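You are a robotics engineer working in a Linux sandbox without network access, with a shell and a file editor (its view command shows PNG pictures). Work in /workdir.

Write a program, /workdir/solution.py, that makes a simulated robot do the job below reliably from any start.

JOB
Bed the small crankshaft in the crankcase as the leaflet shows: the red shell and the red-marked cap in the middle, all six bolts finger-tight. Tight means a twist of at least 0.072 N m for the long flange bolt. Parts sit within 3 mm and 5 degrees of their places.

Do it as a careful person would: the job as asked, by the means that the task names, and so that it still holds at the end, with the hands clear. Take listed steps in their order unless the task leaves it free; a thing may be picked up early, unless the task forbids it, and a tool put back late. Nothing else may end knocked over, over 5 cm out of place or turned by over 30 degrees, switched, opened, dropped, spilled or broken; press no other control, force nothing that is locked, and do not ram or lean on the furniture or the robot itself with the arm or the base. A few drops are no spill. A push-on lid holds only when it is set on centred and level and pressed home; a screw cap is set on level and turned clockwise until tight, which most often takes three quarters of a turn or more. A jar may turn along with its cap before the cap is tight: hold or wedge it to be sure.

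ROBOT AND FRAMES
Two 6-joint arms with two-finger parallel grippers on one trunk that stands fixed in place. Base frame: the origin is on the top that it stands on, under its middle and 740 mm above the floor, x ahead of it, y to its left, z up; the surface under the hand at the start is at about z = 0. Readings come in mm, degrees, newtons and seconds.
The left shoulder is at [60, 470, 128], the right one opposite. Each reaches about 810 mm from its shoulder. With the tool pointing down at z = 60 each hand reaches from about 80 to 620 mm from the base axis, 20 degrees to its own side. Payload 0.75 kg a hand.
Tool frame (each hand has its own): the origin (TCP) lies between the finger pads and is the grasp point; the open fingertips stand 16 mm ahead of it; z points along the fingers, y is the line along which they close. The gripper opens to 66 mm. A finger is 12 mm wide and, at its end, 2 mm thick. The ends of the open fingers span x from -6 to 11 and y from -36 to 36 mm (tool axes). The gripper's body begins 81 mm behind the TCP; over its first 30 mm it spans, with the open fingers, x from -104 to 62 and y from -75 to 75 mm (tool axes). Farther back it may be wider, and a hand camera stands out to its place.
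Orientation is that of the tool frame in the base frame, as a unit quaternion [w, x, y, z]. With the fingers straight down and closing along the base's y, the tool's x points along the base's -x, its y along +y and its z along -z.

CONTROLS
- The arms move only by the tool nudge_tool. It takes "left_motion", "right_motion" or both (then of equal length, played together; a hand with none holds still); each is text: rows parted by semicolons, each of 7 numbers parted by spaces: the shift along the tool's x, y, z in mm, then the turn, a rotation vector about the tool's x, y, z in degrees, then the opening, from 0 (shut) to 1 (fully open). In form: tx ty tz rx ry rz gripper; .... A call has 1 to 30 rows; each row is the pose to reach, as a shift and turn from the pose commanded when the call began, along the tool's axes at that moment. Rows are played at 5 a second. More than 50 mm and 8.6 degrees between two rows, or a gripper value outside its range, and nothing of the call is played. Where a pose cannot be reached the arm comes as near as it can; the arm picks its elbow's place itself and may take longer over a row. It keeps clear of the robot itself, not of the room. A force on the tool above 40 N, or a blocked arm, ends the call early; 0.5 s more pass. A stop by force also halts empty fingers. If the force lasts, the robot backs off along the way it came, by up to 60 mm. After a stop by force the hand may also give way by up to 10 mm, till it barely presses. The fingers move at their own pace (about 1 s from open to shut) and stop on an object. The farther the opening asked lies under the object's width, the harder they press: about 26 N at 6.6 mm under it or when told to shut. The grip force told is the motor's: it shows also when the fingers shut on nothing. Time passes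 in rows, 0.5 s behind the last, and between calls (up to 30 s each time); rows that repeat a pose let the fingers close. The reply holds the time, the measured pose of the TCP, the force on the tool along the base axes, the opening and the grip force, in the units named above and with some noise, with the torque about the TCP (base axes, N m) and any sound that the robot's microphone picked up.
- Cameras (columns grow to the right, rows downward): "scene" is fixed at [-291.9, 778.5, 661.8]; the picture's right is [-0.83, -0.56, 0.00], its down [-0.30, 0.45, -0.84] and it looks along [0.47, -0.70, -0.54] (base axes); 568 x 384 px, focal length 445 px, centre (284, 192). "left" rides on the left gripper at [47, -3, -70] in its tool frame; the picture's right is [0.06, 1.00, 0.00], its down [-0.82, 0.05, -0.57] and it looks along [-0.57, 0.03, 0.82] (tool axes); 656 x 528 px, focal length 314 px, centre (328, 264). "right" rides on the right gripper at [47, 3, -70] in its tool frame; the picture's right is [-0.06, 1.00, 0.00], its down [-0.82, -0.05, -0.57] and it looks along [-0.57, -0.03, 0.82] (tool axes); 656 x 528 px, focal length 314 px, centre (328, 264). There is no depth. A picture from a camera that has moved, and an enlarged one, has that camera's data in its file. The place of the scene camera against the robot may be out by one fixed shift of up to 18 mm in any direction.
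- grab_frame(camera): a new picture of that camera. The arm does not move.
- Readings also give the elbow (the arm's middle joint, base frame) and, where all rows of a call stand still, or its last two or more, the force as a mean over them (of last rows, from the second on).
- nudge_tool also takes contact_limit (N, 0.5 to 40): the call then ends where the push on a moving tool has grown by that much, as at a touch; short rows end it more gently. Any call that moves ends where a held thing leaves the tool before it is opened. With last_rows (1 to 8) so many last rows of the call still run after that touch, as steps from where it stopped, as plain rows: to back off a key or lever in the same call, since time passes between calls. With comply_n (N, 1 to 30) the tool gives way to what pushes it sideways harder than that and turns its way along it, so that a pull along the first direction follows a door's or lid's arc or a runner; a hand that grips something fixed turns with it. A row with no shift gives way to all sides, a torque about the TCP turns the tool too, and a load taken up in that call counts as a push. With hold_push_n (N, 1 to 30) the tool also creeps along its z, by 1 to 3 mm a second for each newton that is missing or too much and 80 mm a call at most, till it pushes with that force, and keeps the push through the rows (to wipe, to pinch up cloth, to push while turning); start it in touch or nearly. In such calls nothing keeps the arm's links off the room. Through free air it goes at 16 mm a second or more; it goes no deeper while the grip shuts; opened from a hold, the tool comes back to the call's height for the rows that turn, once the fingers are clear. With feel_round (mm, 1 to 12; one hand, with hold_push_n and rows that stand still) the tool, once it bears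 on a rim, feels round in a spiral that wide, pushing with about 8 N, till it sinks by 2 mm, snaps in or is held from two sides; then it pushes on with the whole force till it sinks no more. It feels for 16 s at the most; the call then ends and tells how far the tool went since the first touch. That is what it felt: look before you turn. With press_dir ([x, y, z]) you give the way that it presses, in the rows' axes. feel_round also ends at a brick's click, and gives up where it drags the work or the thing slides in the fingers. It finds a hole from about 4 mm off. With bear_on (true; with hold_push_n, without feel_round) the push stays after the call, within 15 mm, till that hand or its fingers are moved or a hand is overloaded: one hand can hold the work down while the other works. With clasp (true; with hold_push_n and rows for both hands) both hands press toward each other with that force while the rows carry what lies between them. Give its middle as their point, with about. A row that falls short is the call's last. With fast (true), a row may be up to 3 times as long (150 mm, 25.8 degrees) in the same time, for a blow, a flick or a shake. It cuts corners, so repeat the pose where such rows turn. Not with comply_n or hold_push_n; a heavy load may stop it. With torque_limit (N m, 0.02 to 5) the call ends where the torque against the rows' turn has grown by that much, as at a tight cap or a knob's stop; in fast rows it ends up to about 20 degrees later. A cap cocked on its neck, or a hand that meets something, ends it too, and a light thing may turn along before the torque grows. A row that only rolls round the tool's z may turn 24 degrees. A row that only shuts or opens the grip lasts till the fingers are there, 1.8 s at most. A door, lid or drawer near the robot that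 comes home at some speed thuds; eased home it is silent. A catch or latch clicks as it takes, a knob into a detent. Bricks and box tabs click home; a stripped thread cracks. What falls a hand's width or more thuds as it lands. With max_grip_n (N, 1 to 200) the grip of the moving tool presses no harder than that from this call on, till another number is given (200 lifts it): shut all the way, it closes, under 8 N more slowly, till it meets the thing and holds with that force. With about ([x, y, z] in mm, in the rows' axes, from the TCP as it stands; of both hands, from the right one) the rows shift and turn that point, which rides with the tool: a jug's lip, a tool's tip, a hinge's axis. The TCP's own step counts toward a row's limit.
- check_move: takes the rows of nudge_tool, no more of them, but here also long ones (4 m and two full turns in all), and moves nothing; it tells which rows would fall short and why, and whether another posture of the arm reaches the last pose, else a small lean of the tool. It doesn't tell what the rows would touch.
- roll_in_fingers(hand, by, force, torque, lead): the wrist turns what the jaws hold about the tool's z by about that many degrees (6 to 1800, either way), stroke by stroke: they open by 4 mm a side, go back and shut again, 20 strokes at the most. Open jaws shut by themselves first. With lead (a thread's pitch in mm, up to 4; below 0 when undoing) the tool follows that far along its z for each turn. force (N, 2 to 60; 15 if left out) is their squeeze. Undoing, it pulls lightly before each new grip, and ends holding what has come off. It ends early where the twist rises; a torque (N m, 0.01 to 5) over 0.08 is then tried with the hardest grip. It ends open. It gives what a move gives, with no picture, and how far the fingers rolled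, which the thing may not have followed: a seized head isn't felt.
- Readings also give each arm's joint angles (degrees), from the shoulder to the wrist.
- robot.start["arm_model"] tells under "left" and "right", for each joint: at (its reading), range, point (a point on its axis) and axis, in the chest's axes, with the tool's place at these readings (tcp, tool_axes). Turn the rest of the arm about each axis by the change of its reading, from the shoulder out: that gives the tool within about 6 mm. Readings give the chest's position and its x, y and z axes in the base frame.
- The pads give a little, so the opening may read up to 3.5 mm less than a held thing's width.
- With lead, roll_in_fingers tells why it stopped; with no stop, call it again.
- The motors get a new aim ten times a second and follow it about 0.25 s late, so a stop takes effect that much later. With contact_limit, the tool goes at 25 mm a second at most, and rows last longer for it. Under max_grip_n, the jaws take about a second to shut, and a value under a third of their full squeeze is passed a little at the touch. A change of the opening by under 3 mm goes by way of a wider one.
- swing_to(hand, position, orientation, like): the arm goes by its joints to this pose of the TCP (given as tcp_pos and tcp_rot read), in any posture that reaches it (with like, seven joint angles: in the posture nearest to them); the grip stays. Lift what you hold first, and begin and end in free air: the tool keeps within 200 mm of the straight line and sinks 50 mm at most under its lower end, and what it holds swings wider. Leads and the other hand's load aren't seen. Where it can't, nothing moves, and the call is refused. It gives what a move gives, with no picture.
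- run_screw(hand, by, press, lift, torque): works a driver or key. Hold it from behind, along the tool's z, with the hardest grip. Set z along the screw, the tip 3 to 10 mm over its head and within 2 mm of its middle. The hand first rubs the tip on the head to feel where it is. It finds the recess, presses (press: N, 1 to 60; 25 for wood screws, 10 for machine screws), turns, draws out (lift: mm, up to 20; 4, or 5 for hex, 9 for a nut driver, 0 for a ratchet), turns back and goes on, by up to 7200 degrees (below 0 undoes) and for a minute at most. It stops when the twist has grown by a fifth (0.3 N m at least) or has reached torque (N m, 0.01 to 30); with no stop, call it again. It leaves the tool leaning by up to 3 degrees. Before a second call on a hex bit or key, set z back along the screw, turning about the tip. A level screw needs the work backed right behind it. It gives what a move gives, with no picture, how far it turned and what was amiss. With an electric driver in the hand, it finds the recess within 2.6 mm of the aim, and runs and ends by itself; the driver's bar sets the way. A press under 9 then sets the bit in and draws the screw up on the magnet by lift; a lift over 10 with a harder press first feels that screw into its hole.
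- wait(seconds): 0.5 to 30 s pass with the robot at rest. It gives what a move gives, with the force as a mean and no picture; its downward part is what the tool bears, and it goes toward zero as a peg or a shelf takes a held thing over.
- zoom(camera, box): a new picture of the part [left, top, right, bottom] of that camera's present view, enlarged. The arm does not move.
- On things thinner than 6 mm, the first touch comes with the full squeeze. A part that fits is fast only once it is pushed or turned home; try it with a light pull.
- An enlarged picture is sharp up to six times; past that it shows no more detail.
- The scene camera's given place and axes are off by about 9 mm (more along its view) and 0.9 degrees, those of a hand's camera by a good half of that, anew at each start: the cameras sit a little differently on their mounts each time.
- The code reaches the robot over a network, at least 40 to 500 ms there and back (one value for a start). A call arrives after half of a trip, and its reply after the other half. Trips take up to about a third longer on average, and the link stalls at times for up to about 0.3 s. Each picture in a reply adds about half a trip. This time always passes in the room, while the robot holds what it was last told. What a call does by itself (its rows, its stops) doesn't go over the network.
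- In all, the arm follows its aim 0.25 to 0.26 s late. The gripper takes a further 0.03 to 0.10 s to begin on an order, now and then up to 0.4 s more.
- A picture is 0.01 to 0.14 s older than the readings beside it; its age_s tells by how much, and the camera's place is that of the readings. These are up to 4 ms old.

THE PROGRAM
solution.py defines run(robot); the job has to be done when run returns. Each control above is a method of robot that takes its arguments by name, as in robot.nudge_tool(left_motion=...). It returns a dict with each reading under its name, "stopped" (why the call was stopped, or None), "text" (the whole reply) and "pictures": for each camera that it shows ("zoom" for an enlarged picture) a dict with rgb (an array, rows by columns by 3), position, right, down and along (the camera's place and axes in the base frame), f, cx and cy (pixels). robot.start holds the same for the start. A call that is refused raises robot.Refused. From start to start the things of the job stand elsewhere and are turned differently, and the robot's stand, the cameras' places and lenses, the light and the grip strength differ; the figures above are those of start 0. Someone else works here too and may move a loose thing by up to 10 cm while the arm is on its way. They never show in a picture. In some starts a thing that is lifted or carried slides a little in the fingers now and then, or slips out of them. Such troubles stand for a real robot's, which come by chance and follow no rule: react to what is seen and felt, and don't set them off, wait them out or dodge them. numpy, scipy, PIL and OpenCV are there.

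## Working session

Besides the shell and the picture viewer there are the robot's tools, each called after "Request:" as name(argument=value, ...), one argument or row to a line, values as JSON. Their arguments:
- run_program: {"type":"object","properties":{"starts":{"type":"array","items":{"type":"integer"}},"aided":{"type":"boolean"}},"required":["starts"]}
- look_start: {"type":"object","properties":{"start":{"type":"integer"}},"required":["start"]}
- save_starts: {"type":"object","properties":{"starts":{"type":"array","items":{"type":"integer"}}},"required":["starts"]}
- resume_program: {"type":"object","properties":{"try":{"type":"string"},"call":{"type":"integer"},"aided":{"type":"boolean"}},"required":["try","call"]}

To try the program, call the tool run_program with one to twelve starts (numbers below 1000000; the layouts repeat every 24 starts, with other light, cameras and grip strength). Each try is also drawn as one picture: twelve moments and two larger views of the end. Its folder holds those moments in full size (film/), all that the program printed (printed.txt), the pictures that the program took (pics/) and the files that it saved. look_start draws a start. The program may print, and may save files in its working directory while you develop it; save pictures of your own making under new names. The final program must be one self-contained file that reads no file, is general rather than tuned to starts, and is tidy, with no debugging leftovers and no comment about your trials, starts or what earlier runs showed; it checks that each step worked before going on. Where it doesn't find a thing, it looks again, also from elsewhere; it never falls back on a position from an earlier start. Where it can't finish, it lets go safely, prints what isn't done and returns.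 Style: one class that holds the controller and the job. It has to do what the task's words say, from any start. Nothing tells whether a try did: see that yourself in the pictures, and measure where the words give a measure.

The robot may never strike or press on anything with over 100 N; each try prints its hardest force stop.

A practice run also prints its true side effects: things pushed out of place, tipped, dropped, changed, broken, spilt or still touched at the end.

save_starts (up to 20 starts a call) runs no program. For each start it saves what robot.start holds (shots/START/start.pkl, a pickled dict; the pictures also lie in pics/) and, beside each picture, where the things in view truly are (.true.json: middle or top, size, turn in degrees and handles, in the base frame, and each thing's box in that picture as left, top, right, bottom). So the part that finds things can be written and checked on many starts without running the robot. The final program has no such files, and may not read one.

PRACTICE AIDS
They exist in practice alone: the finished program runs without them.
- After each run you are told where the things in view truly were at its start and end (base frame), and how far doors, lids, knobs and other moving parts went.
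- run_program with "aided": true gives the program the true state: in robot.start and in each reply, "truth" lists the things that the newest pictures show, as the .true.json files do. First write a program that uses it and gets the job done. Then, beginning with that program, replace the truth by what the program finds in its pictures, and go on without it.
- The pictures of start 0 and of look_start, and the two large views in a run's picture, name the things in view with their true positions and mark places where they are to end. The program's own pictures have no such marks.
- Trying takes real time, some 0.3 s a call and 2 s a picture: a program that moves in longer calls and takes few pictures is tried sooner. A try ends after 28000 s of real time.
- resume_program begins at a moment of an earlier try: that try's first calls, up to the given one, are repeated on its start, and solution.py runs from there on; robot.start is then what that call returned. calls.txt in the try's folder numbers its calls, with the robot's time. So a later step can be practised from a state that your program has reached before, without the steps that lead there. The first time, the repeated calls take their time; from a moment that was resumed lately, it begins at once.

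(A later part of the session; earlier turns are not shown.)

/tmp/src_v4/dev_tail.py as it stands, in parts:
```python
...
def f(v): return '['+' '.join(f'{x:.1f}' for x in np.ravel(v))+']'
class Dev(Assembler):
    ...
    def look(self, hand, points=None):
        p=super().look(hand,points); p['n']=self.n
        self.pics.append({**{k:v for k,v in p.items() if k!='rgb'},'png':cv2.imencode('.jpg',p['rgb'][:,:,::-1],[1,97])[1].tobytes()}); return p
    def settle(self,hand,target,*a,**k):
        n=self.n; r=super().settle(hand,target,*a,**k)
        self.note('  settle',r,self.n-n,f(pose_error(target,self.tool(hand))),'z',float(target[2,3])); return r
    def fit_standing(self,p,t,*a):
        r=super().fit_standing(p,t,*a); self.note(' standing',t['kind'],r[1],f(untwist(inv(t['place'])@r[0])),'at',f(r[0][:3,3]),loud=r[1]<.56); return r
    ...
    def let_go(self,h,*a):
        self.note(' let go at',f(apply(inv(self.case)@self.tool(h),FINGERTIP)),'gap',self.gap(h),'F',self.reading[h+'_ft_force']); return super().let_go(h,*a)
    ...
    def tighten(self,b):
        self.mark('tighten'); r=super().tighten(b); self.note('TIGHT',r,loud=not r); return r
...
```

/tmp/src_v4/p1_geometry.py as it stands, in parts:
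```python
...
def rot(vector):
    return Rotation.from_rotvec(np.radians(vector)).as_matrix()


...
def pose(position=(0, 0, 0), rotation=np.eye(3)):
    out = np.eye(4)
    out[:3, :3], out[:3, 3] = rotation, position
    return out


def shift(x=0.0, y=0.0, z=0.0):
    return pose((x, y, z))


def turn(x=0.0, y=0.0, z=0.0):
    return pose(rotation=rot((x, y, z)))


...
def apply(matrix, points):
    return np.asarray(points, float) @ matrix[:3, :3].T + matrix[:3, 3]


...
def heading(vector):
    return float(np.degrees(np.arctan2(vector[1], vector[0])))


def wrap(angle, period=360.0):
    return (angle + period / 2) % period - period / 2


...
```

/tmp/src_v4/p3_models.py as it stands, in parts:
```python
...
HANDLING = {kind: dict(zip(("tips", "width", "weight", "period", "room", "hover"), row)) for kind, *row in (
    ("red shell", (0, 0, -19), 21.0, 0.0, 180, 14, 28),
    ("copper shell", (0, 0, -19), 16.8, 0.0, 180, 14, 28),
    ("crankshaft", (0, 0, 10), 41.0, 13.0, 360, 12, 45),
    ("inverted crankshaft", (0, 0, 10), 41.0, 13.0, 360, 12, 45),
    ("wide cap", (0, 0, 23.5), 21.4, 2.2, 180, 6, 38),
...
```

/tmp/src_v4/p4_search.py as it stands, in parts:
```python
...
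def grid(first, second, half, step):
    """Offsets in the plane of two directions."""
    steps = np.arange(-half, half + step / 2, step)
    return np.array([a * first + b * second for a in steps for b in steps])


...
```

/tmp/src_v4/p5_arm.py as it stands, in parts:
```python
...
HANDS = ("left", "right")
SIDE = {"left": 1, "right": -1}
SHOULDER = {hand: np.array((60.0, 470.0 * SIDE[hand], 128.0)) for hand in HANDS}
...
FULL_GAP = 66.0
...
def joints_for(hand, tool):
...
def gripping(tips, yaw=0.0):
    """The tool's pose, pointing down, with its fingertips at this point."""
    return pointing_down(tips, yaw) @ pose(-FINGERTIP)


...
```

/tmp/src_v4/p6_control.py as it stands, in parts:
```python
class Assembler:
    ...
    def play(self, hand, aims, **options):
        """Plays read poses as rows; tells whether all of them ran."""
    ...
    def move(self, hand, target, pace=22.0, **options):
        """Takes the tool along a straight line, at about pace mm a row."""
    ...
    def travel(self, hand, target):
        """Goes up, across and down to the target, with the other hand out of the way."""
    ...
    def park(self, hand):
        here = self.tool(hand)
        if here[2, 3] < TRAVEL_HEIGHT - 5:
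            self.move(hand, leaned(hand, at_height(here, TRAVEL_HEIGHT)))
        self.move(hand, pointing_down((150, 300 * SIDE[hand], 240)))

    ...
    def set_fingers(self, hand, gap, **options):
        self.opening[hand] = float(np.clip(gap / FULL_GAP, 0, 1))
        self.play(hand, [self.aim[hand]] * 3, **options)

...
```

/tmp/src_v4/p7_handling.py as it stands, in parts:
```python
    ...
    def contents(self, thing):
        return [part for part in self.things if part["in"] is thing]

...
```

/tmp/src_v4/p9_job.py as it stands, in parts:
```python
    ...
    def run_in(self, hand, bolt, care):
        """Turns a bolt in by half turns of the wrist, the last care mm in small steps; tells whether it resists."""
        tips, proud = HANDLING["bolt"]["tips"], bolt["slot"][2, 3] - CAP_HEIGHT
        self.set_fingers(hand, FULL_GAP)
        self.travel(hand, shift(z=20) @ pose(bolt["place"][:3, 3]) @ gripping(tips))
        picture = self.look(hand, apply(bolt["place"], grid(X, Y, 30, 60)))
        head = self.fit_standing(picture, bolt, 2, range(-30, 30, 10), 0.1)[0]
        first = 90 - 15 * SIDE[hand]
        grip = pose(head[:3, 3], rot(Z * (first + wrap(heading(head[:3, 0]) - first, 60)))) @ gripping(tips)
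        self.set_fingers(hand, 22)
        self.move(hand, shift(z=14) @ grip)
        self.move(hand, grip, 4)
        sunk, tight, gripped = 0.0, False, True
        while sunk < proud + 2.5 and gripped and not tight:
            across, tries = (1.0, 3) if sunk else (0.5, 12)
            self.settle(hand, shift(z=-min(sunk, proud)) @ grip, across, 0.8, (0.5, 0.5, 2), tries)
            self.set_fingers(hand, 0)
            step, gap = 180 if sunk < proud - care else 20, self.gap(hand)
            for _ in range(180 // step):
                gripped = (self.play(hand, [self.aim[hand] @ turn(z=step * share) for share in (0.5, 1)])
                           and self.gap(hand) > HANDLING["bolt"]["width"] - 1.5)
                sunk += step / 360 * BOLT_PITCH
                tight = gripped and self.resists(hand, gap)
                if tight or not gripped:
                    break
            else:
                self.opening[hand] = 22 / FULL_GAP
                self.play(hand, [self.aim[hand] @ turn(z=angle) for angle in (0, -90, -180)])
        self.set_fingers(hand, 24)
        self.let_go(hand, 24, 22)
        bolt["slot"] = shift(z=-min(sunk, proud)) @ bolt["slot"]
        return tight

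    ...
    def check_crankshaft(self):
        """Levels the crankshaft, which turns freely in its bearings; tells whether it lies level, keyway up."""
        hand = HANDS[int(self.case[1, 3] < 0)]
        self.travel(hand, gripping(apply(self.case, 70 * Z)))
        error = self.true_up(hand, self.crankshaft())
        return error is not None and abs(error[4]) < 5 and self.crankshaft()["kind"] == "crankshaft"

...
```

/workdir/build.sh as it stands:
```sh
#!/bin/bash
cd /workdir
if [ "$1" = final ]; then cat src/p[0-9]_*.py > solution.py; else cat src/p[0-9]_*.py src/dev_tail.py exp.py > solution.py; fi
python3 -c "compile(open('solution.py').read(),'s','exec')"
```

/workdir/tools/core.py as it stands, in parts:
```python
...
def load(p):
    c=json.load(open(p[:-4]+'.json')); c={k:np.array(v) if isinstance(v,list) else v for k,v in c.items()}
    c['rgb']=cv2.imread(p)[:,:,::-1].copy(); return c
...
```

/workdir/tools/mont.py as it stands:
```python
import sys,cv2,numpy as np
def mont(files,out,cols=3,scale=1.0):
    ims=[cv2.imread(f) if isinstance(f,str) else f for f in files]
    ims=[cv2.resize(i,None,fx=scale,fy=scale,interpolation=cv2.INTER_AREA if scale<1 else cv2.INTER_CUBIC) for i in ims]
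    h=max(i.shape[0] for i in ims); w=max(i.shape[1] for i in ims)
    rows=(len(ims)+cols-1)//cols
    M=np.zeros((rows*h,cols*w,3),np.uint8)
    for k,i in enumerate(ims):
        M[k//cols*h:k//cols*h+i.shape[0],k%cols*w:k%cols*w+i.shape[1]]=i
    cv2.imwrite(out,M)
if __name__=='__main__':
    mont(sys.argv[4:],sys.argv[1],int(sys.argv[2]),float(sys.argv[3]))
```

View /workdir/runs/051_start229/film.png

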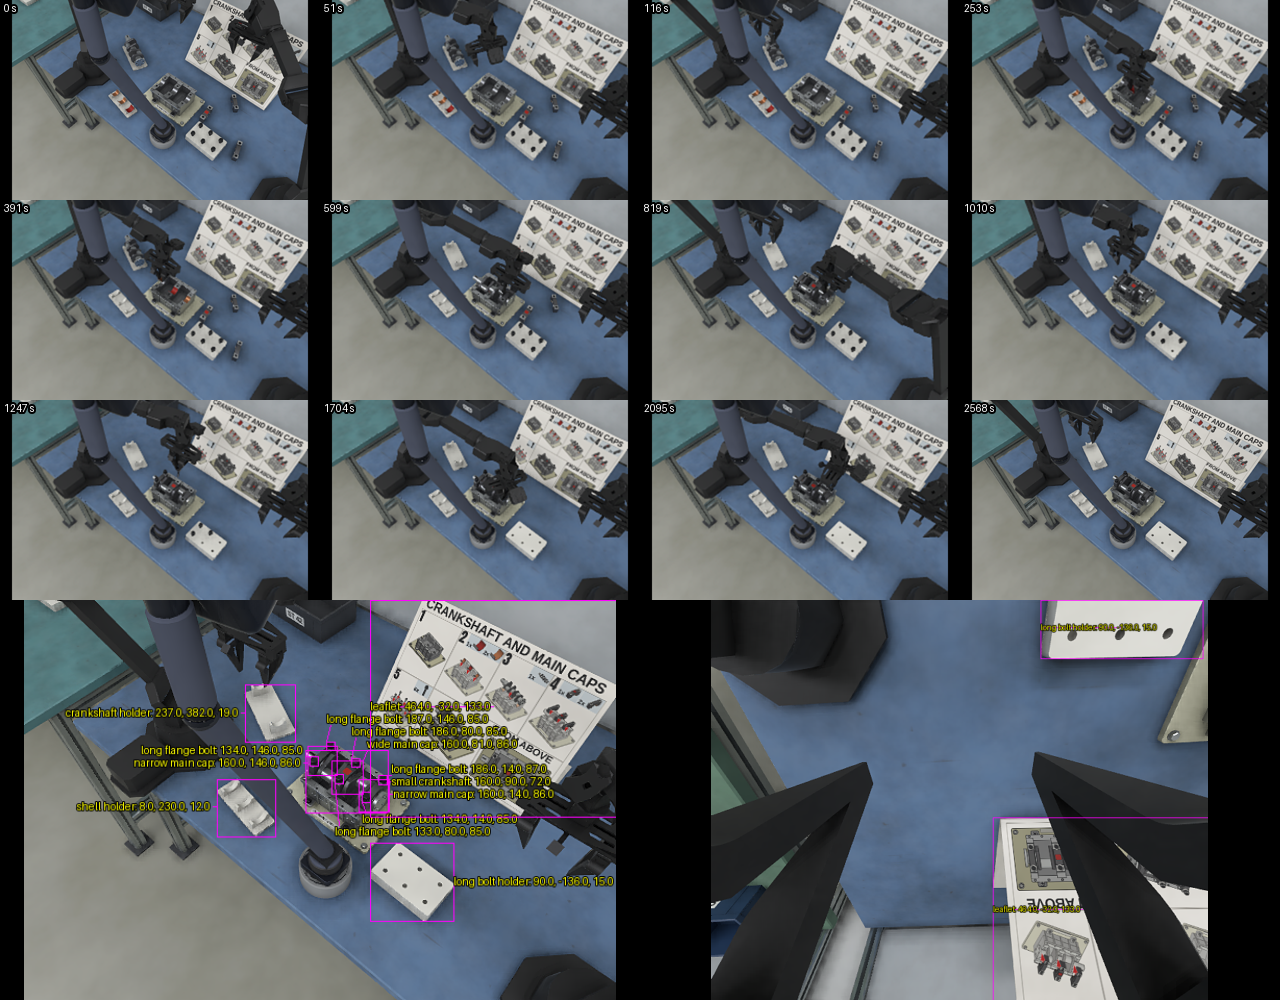

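```bash
cd /workdir && cat src/p5_arm.py && python3 - <<'E'
import pickle,glob
s=pickle.load(open(sorted(glob.glob('/workdir/shots/*/start.pkl'))[0],'rb'))
for h in ('left','right'):
    m=s['arm_model'][h]
    print(h,[(j.get('range')) for j in (m['joints'] if isinstance(m,dict) and 'joints' in m else m) if isinstance(j,dict)])
E
ls runs/051_start229/pics | sort -n | tail -44 | grep png | tr '\n' ' '; cat tools/core.py | head -30
```

```text
# ---------------------------------------------------------------- the arms
# Joint angles: waist, shoulder, elbow, forearm roll, wrist bend, wrist roll.

HANDS = ("left", "right")
SIDE = {"left": 1, "right": -1}
SHOULDER = {hand: np.array((60.0, 470.0 * SIDE[hand], 128.0)) for hand in HANDS}
JOINT_SIGNS = {"left": np.array((-1, 1, 1, -1, 1, -1)), "right": np.ones(6)}
LINKS = (((0, 0, 0), Z), ((0, 0, 0), Y), ((59.5, 0, 300), Y), ((0, 0, 300), Z), ((0, 0, 0), Y), ((0, 0, 0), Z))
UPPER_ARM, FOREARM, WRIST_TO_TOOL = np.hypot(59.5, 300), 300.0, 200.0
LONGEST_REACH = 592.0
FULL_GAP = 66.0
TRAVEL_HEIGHT = 192.0
FINGERTIP = np.array((2.8, 0.0, 16.0))


def joint_frames(hand, joints):
    frames = [pose(SHOULDER[hand])]
    for (link, axis), angle in zip(LINKS, joints):
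        frames.append(frames[-1] @ pose(link, rot(axis * angle)))
    return frames[1:]


def tool_pose(hand, joints):
    return joint_frames(hand, joints)[-1] @ shift(z=WRIST_TO_TOOL)


def tool_jacobian(hand, joints):
    """Shift and turn of the tool, along the base axes, for a degree of each joint."""
    frames = joint_frames(hand, joints)
    tool = apply(frames[-1], WRIST_TO_TOOL * Z)
    axes = [frame[:3, :3] @ axis for frame, (_, axis) in zip(frames, LINKS)]
    return np.array([np.r_[np.radians(np.cross(axis, tool - frame[:3, 3])), axis]
                     for frame, axis in zip(frames, axes)]).T


def to_wrist(hand, tool):
    return apply(tool, -WRIST_TO_TOOL * Z) - SHOULDER[hand]


def joints_for(hand, tool):
    wrist = to_wrist(hand, tool)
    bend = np.arccos(np.clip((wrist @ wrist - UPPER_ARM ** 2 - FOREARM ** 2) / (2 * UPPER_ARM * FOREARM), -1, 1))
    crook = np.arccos(300 / UPPER_ARM)
    shoulder = (np.arctan2(np.hypot(*wrist[:2]), wrist[2]) - crook
                - np.arctan2(FOREARM * np.sin(bend), UPPER_ARM + FOREARM * np.cos(bend)))
    arm = np.r_[heading(wrist), np.degrees((shoulder, bend + crook))]
    rest = (rot(Z * arm[0]) @ rot(Y * (arm[1] + arm[2]))).T @ tool[:3, :3]
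    return np.r_[arm, Rotation.from_matrix(rest).as_euler("ZYZ", degrees=True)]


def within_reach(hand, tool):
    joints = joints_for(hand, tool)
    return (np.linalg.norm(to_wrist(hand, tool)) < LONGEST_REACH and joints[2] < 174
            and abs(joints[3]) < 100 and 15 < joints[4] < 120 and abs(joints[5]) < 166)


def sag_and_friction(hand, joints, load=0.0):
    """How far gravity pulls each joint past its aim, and how far friction lets it trail; load in N."""
    out = np.hypot(*(joint_frames(hand, joints)[-1][:2, 3] - SHOULDER[hand][:2]))
    loaded = -0.0146 * load * tool_jacobian(hand, joints)[2] * (0, 1, 1, 0, 0, 0)
    return (np.array((0, 0.0032 * out - 0.42, 0.5, 0, 0, 0)) + loaded,
            np.array((0.28, 0.22 + 0.0007 * out, 0.38, 0.14, 0.1, 0.21)) + np.abs(loaded) * (0, 0.37, 0.09, 0, 0, 0))


def pointing_down(position, yaw=0.0, pitch=0.0):
    """At yaw 0 the camera is on the robot's side of the fingers; a pitch turns it further down."""
    return pose(position, rot(Z * yaw) @ rot(Y * (180 + pitch)))


def gripping(tips, yaw=0.0):
    """The tool's pose, pointing down, with its fingertips at this point."""
    return pointing_down(tips, yaw) @ pose(-FINGERTIP)


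def upright(place):
    return pose(place[:3, 3], rot(Z * heading(place[:3, 0])))


def at_height(place, height):
    return shift(z=height - place[2, 3]) @ place


def leaned(hand, tool):
    """The pose, leant about the fingertips just enough for the arm to reach it."""
    tips = apply(tool, FINGERTIP)
    axis = unit(np.cross(Z, SHOULDER[hand] - tips))
    options = (pose(tips, rot(axis * angle)) @ pose(-tips) @ tool for angle in np.arange(0, 40, 0.25))
    return next((option for option in options if np.linalg.norm(to_wrist(hand, option)) < LONGEST_REACH), tool)


def backed_off(tool, distance):
    """The pose, raised as steeply as the fingers can slide off what lies between them."""
    return pose(distance * unit(Z - tool[2, 1] * tool[:3, 1])) @ tool


def pose_error(wanted, actual):
    return np.r_[wanted[:3, 3] - actual[:3, 3], rotvec(wanted[:3, :3] @ actual[:3, :3].T)]


def camera_reading(picture):
    axes = np.stack([picture["right"], picture["down"], picture["along"]], axis=1)
    return pose(picture["position"], Rotation.from_matrix(axes).as_matrix())


def as_rows(steps, opening):
    return "; ".join(" ".join(f"{value:.3f}" for value in (*step, opening)) for step in steps)
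left []
right []
1107_right.png 1129_right.png 1136_zoom.png 1229_left.png 1235_zoom.png 1336_left.png 1342_zoom.png 1435_left.png 1441_zoom.png 1458_left.png 1464_zoom.png 1482_left.png 1488_zoom.png 1505_left.png 1511_zoom.png 1528_left.png 1534_zoom.png 1615_left.png 1621_zoom.png 1713_left.png 1719_zoom.png 1805_left.png import glob,json
exec(compile(''.join(open(_f).read() for _f in sorted(glob.glob('/workdir/src/p[1-9]_*.py'))),'src','exec'))
def load(p):
    c=json.load(open(p[:-4]+'.json')); c={k:np.array(v) if isinstance(v,list) else v for k,v in c.items()}
    c['rgb']=cv2.imread(p)[:,:,::-1].copy(); return c
def camT(c):
    u,_,v=np.linalg.svd(np.stack([c['right'],c['down'],c['along']],1)); return pose(c['position'],u@v)
def overlay(c,items,others=(),scale=1):
    im=cv2.resize(c['rgb'][:,:,::-1],None,fx=scale,fy=scale,interpolation=cv2.INTER_CUBIC).copy()
    for m,M in items:
        e=visible_edges(c,m,M,others)
        if not len(e): continue
        sc=c['f']/np.median(apply(M,e[:,:3])[:,2])
        off,w,n,s=match_edges(c,e,M,max(2,.5*sc))
        for p,o,ww in zip(project(c,s),off,w):
            cv2.circle(im,tuple((((p+.5)*scale-.5)*16).astype(int)),int(16*1.1),(0,255,0) if ww>0 and abs(o)<.3*sc+.4 else (255,0,255),-1,cv2.LINE_AA,4)
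    return im
from mont import mont
def dims(builder,par,free,views,reach=(1.5,1,.7,.5,.4),others=None,spread=[20]*6):
    """fit dimensions: views = [(pic,place)]; builder(**par) must keep the number of samples (uses nearest-sample mapping otherwise)"""
    par=dict(par); Ms=[v[1] for v in views]
    for r in reach:
      for it in range(2):
        m=builder(**par); Js=[];os_=[];ws=[]
        for k,(c,_) in enumerate(views):
            M=Ms[k]; e=visible_edges(c,m,M,others[k] if others else ()); sc=c['f']/np.median(apply(M,e[:,:3])[:,2])
            off,w,n,s=match_edges(c,e,M,max(2,r*sc)); J=np.zeros((len(e),len(free)+6*len(views)))
            J[:,len(free)+6*k:][:,:6]=edge_jacobian(c,e,M,n,s)
            for i,f in enumerate(free):
                e2=visible_edges(c,builder(**{**par,f:par[f]+.002}),M)
```

```bash
cd /workdir && cat > /tmp/j6.py <<'E'
import sys; sys.path.insert(0,'/workdir/tools')
from core import *
import pickle
s=pickle.load(open(sorted(glob.glob('/workdir/shots/*/start.pkl'))[0],'rb'))
m=s['arm_model']['left']; print(type(m), list(m)[:10] if isinstance(m,dict) else len(m))
for k,v in (m.items() if isinstance(m,dict) else enumerate(m)):
    if isinstance(v,dict): print(k,v.get('range'))
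    elif isinstance(v,list) and isinstance(v[0],dict): print([j.get('range') for j in v])
np.set_printoptions(suppress=True,precision=1)
tips=HANDLING['bolt']['tips']
for hand,x,y in [('left',186,14),('left',134,14),('left',186,146),('left',134,146),('left',114,20),('right',186,-20),('right',134,-20),('right',186,-86),('right',114,-146)]:
    first=90-15*SIDE[hand]
    out=[]
    for yaw in (first-30,first+30):
        g=pose((x,y,108),rot(Z*yaw))@gripping(tips); j=joints_for(hand,g); out.append((round(j[5]),round(j[5]+180)))
    print(hand,x,y,out,j)
E
python3 /tmp/j6.py; python3 - <<'E'
import sys; sys.path.insert(0,'/workdir/tools')
from mont import mont
import cv2,numpy as np
ims=[cv2.resize(cv2.imread(f'/workdir/runs/051_start229/pics/{n}.png'),(400,322)) for n in '1441_zoom 1458_left 1464_zoom 1482_left 1511_zoom 1528_left 1534_zoom 1615_left'.split()]
cv2.imwrite('/workdir/view/a.png',np.vstack([np.hstack(ims[:4]),np.hstack(ims[4:])]))
E
```

```text
<class 'dict'> ['at', 'range', 'point', 'axis', 'slides', 'tcp', 'tool_axes']
left 186 14 [(-120, 60), (-180, 0)] [ -74.6   24.2   75.3    0.    80.5 -179.6]
left 134 14 [(-126, 54), (174, 354)] [-80.8  21.9  78.8   0.   79.2 174.2]
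left 186 146 [(-114, 66), (-174, 6)] [ -68.7    0.9  108.3    0.    70.7 -173.7]
left 134 146 [(-122, 58), (178, 358)] [-77.1  -1.8 111.6   0.   70.2 177.9]
left 114 20 [(-128, 52), (172, 352)] [-83.2  20.2  81.5   0.   78.3 171.8]
right 186 -20 [(-1, 179), (-61, 119)] [ 74.4  23.   77.2   0.   79.8 -60.6]
right 134 -20 [(6, 186), (-54, 126)] [ 80.7  20.8  80.7   0.   78.6 -54.3]
right 186 -86 [(-3, 177), (-63, 117)] [ 71.8  11.   95.    0.   73.9 -63.2]
right 114 -146 [(6, 186), (-54, 126)] [ 80.5  -2.5 112.4   0.   70.1 -54.5]
```

View /workdir/view/a.png

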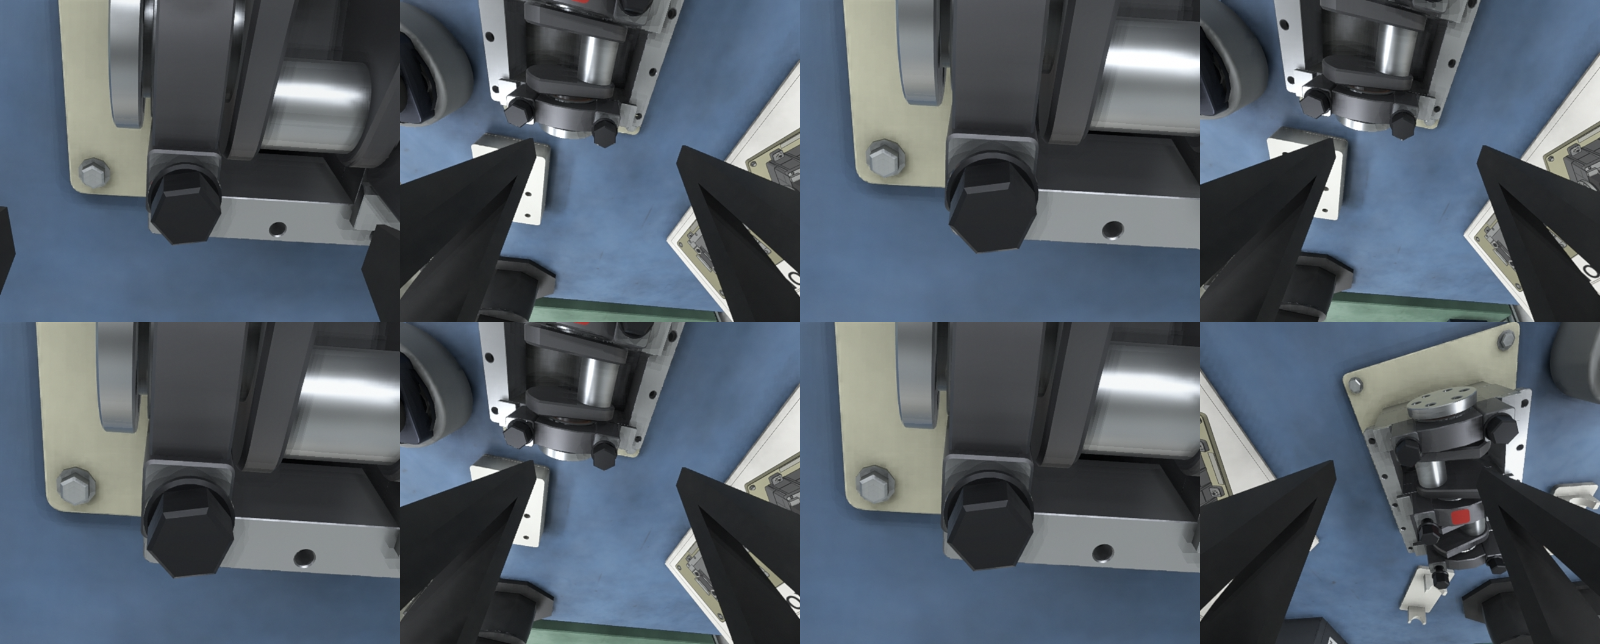

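```bash
cd /workdir && python3 - <<'E'
import pickle,glob
s=pickle.load(open(sorted(glob.glob('/workdir/shots/*/start.pkl'))[0],'rb'))
print(s['arm_model']['left']['range'])
p='src/p9_job.py'; s=open(p).read()
old='''        first = 90 - 15 * SIDE[hand]
        grip = pose(head[:3, 3], rot(Z * (first + wrap(heading(head[:3, 0]) - first, 60)))) @ gripping(tips)
'''
new='''        # A stroke goes from flats to flats, within the wrist's range and with the hand's long side off the mast.
        first, last = np.clip(heading(head[:3, 3] - SHOULDER[hand]) + np.array((160, -160)), -135, 135)
        first -= (first - heading(head[:3, 0])) % 60
        stroke = 180 if first - last > 180 else 120
        grip = pose(head[:3, 3], rot(Z * first)) @ gripping(tips)
'''
assert old in s; s=s.replace(old,new)
for old,new in [('step, gap = 180 if sunk','step, gap = stroke if sunk'),('range(180 // step)','range(stroke // step)'),
  ('[self.aim[hand] @ turn(z=angle) for angle in (0, -90, -180)]','[self.aim[hand] @ turn(z=-stroke * share) for share in (0, 0.5, 1)]'),
  ('Turns a bolt in by half turns of the wrist,','Turns a bolt in by strokes of the wrist,')]:
    assert old in s; s=s.replace(old,new)
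open(p,'w').write(s)
E
cat exp_res.py; echo ----; cat exp_work.py; echo ---; for r in runs/046_start*; do echo $r $(grep -m1 'MARK tighten' $r/notes.txt | cut -d' ' -f1,2) $(grep -m1 -o 'INSPECT bolt.*' $r/notes.txt | cut -c1-40) $(grep -c 'TAKE left bolt' $r/notes.txt) $(grep -c 'TAKE right bolt' $r/notes.txt); done
```

```text
[[-175.0, 175.0], [-104.0, 70.0], [0.0, 0.0], [2.0, 178.0], [-175.0, 175.0], [-105.0, 126.0], [-175.0, 175.0]]
_run=run
def run(robot):
    global RESUME
    for name,label in TRIALS:
        for l in open(f'/workdir/runs/{name}/notes.txt'):
            if 'MARK '+label in l and abs(float(l.split()[1][1:])-robot.start['t'])<1.6 and robot.start['t']>5: RESUME=(name,int(l.split()[0]))
    _run(robot)
----
def experiment(d):
    d.work()
---
runs/046_start115 1109 t1628 INSPECT bolt [-26.5 -66.0 36.0] 0.73 [0. 4 6
runs/046_start116 938 t1503 INSPECT bolt [-26.5 0.0 36.0] 0.78 [0.3 2 6
runs/046_start126 752 t1352 INSPECT bolt [26.5 -66.0 36.0] 0.8 [0.1 0 6
runs/046_start127 980 t1507 INSPECT bolt [-26.5 -66.0 36.0] 0.84 [-0 2 6
runs/046_start128 1238 t2270 INSPECT bolt [-26.5 -66.0 36.0] 0.79 [0. 4 6
runs/046_start129 786 t1357 INSPECT bolt [26.5 -66.0 36.0] 0.76 [0.3 0 6
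runs/046_start130 1072 t1690 INSPECT bolt [-26.5 -66.0 36.0] 0.68 [0. 4 6
runs/046_start131 734 t1326 INSPECT bolt [-26.5 -66.0 36.0] 0.84 [-0 6 0
runs/046_start132 815 t1427 INSPECT bolt [26.5 -66.0 36.0] 0.75 [0.4 0 6
runs/046_start133 1159 t1854 INSPECT bolt [-26.5 -66.0 36.0] 0.79 [0. 5 6
```

```bash
cd /workdir && cat > exp_hex.py <<'E'
TRIALS=[('046_start131','tighten'),('046_start126','tighten')]
def preturn(d,bolt,hand,angle):
    tips=HANDLING["bolt"]["tips"]
    d.set_fingers(hand,FULL_GAP)
    d.travel(hand,shift(z=20)@pose(bolt["place"][:3,3])@gripping(tips))
    head=d.fit_standing(d.look(hand,apply(bolt["place"],grid(X,Y,30,60))),bolt,2,range(-30,30,10),0.1)[0]
    grip=pose(head[:3,3],rot(Z*wrap(heading(head[:3,0]),60)))@gripping(tips)
    d.set_fingers(hand,22); d.move(hand,shift(z=14)@grip); d.move(hand,grip,4); d.settle(hand,grip,.5,.8,(.5,.5,2),12)
    d.set_fingers(hand,0); d.play(hand,[d.aim[hand]@turn(z=angle)])
    d.set_fingers(hand,24); d.let_go(hand,24,22)
def experiment(d):
    angles={'left':[12,25,38,44,18,32],'right':[30,47,20,43,14,37]}
    for b in d.contents(d.crankcase):
        if b['kind']=='bolt':
            hand=min(HANDS,key=lambda hand: np.linalg.norm(b["place"][:3,3]-SHOULDER[hand]))
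            a=angles[hand].pop(0); preturn(d,b,hand,a); n=d.n
            print(hand,f(b['place'][:3,3]),'pre',a,d.tighten(b),d.n-n)
    print('crank',d.check_crankshaft())
    for hand in HANDS: d.park(hand)
E
cat exp_hex.py exp_res.py > exp.py && ./build.sh
```

```text
(no output)
```

Request:
resume_program(
  try="046_start131",
  call=734,
)

```text
start 131: the program ran to its end; ended at 2530 s after 677 calls; force stops 0; side effects: none; picture: runs/052_start131/film.png
truly, at the start (base frame, mm): small crankshaft middle [47.0, -249.0, 42.0], turned 83.0 degrees; copper bearing shell middle [261.0, -265.0, 21.0], turned 110.0 degrees; narrow main cap middle [37.0, 295.0, 14.0], turned 101.0 degrees; red bearing shell middle [226.0, -167.0, 21.0], turned 110.0 degrees; wide main cap middle [65.0, 211.0, 14.0], turned 92.0 degrees; copper bearing shell middle [244.0, -216.0, 21.0], turned 110.0 degrees; narrow main cap middle [209.0, 245.0, 14.0], turned 54.0 degrees; long flange bolt middle [340.0, 151.0, 29.0], turned 89.0 degrees; long flange bolt middle [295.0, 151.0, 29.0], turned 89.0 degrees; long flange bolt middle [341.0, 197.0, 29.0], turned 89.0 degrees; long flange bolt middle [295.0, 197.0, 29.0], turned 89.0 degrees; long flange bolt middle [342.0, 243.0, 29.0], turned 89.0 degrees; long flange bolt middle [296.0, 243.0, 29.0], turned 89.0 degrees; long bolt holder middle [318.0, 197.0, 15.0], turned 89.0 degrees; shell holder middle [244.0, -216.0, 12.0], turned 110.0 degrees; crankshaft holder middle [48.0, -240.0, 19.0], turned 83.0 degrees
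truly, at the end (base frame, mm): small crankshaft middle [140.0, 11.0, 72.0], turned 90.0 degrees; narrow main cap middle [140.0, 86.0, 86.0], turned 90.0 degrees; wide main cap middle [140.0, 20.0, 86.0], turned 90.0 degrees; narrow main cap middle [140.0, -46.0, 86.0], turned 90.0 degrees; long flange bolt middle [114.0, 20.0, 85.0], turned 72.0 degrees; long flange bolt middle [167.0, 20.0, 85.0], turned 20.0 degrees; long flange bolt middle [113.0, -46.0, 85.0], turned 62.0 degrees; long flange bolt middle [114.0, 86.0, 85.0], turned -12.0 degrees; long flange bolt middle [166.0, -46.0, 85.0], turned 65.0 degrees; crankshaft holder middle [48.0, -240.0, 19.0], turned 83.0 degrees; shell holder middle [244.0, -216.0, 12.0], turned 109.0 degrees; long bolt holder middle [318.0, 197.0, 15.0], turned 89.0 degrees
left [169.3 19.7 107.9] pre 12 True 98
left [115.9 85.8 109.7] pre 25 True 96
left [168.8 85.6 109.4] pre 38 True 87
left [116.6 19.4 108.0] pre 44 True 91
right [116.7 -46.5 108.1] pre 30 True 94
right [169.5 -46.0 107.9] pre 47 True 92
crank True
real 1081 cpu 11 MB 123
```

```bash
cd /workdir; grep -E "run in|resists|>>" runs/052_start131/notes.txt | cut -c1-120 | head -30; ./build.sh final && python3 tools/lint.py | tail -3 && diff tools/solution_v4.py solution.py
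```

```text
843 t1508   resists True 0.25 11.6 11.6
848 t1516  run in True 2220 free 0.11 max 0.19
957 t1712   resists True 0.4 11.8 12.2
962 t1720  run in True 2240 free 0.11 max 0.19
1060 t1889   resists True 0.36 11.8 11.8
1065 t1898  run in True 2140 free 0.12 max 0.19
1169 t2087   resists True 0.36 11.8 11.9
1174 t2096  run in True 2140 free 0.12 max 0.19
1281 t2298   resists True 0.29 11.8 11.8
1286 t2308  run in True 2160 free 0.11 max 0.15
1395 t2496   resists True 0.25 11.7 11.7
1400 t2504  run in True 2140 free 0.11 max 0.16
unused arg lay_bolt part
unused arg lay_bolt seat
2061 lines; 0 over 120; 0 over 125; longest 120
1878c1878
<         """Turns a bolt in by half turns of the wrist, the last care mm in small steps; tells whether it resists."""
---
>         """Turns a bolt in by strokes of the wrist, the last care mm in small steps; tells whether it resists."""
1884,1885c1884,1888
<         first = 90 - 15 * SIDE[hand]
<         grip = pose(head[:3, 3], rot(Z * (first + wrap(heading(head[:3, 0]) - first, 60)))) @ gripping(tips)
---
>         # A stroke goes from flats to flats, within the wrist's range and with the hand's long side off the mast.
>         first, last = np.clip(heading(head[:3, 3] - SHOULDER[hand]) + np.array((160, -160)), -135, 135)
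>         first -= (first - heading(head[:3, 0])) % 60
>         stroke = 180 if first - last > 180 else 120
>         grip = pose(head[:3, 3], rot(Z * first)) @ gripping(tips)
1894,1895c1897,1898
<             step, gap = 180 if sunk < proud - care else 20, self.gap(hand)
<             for _ in range(180 // step):
---
>             step, gap = stroke if sunk < proud - care else 20, self.gap(hand)
>             for _ in range(stroke // step):
1904c1907
<                 self.play(hand, [self.aim[hand] @ turn(z=angle) for angle in (0, -90, -180)])
---
>                 self.play(hand, [self.aim[hand] @ turn(z=-stroke * share) for share in (0, 0.5, 1)])
```

```bash
cd /workdir && cp solution.py tools/solution_v5.py
```

```text
(no output)
```

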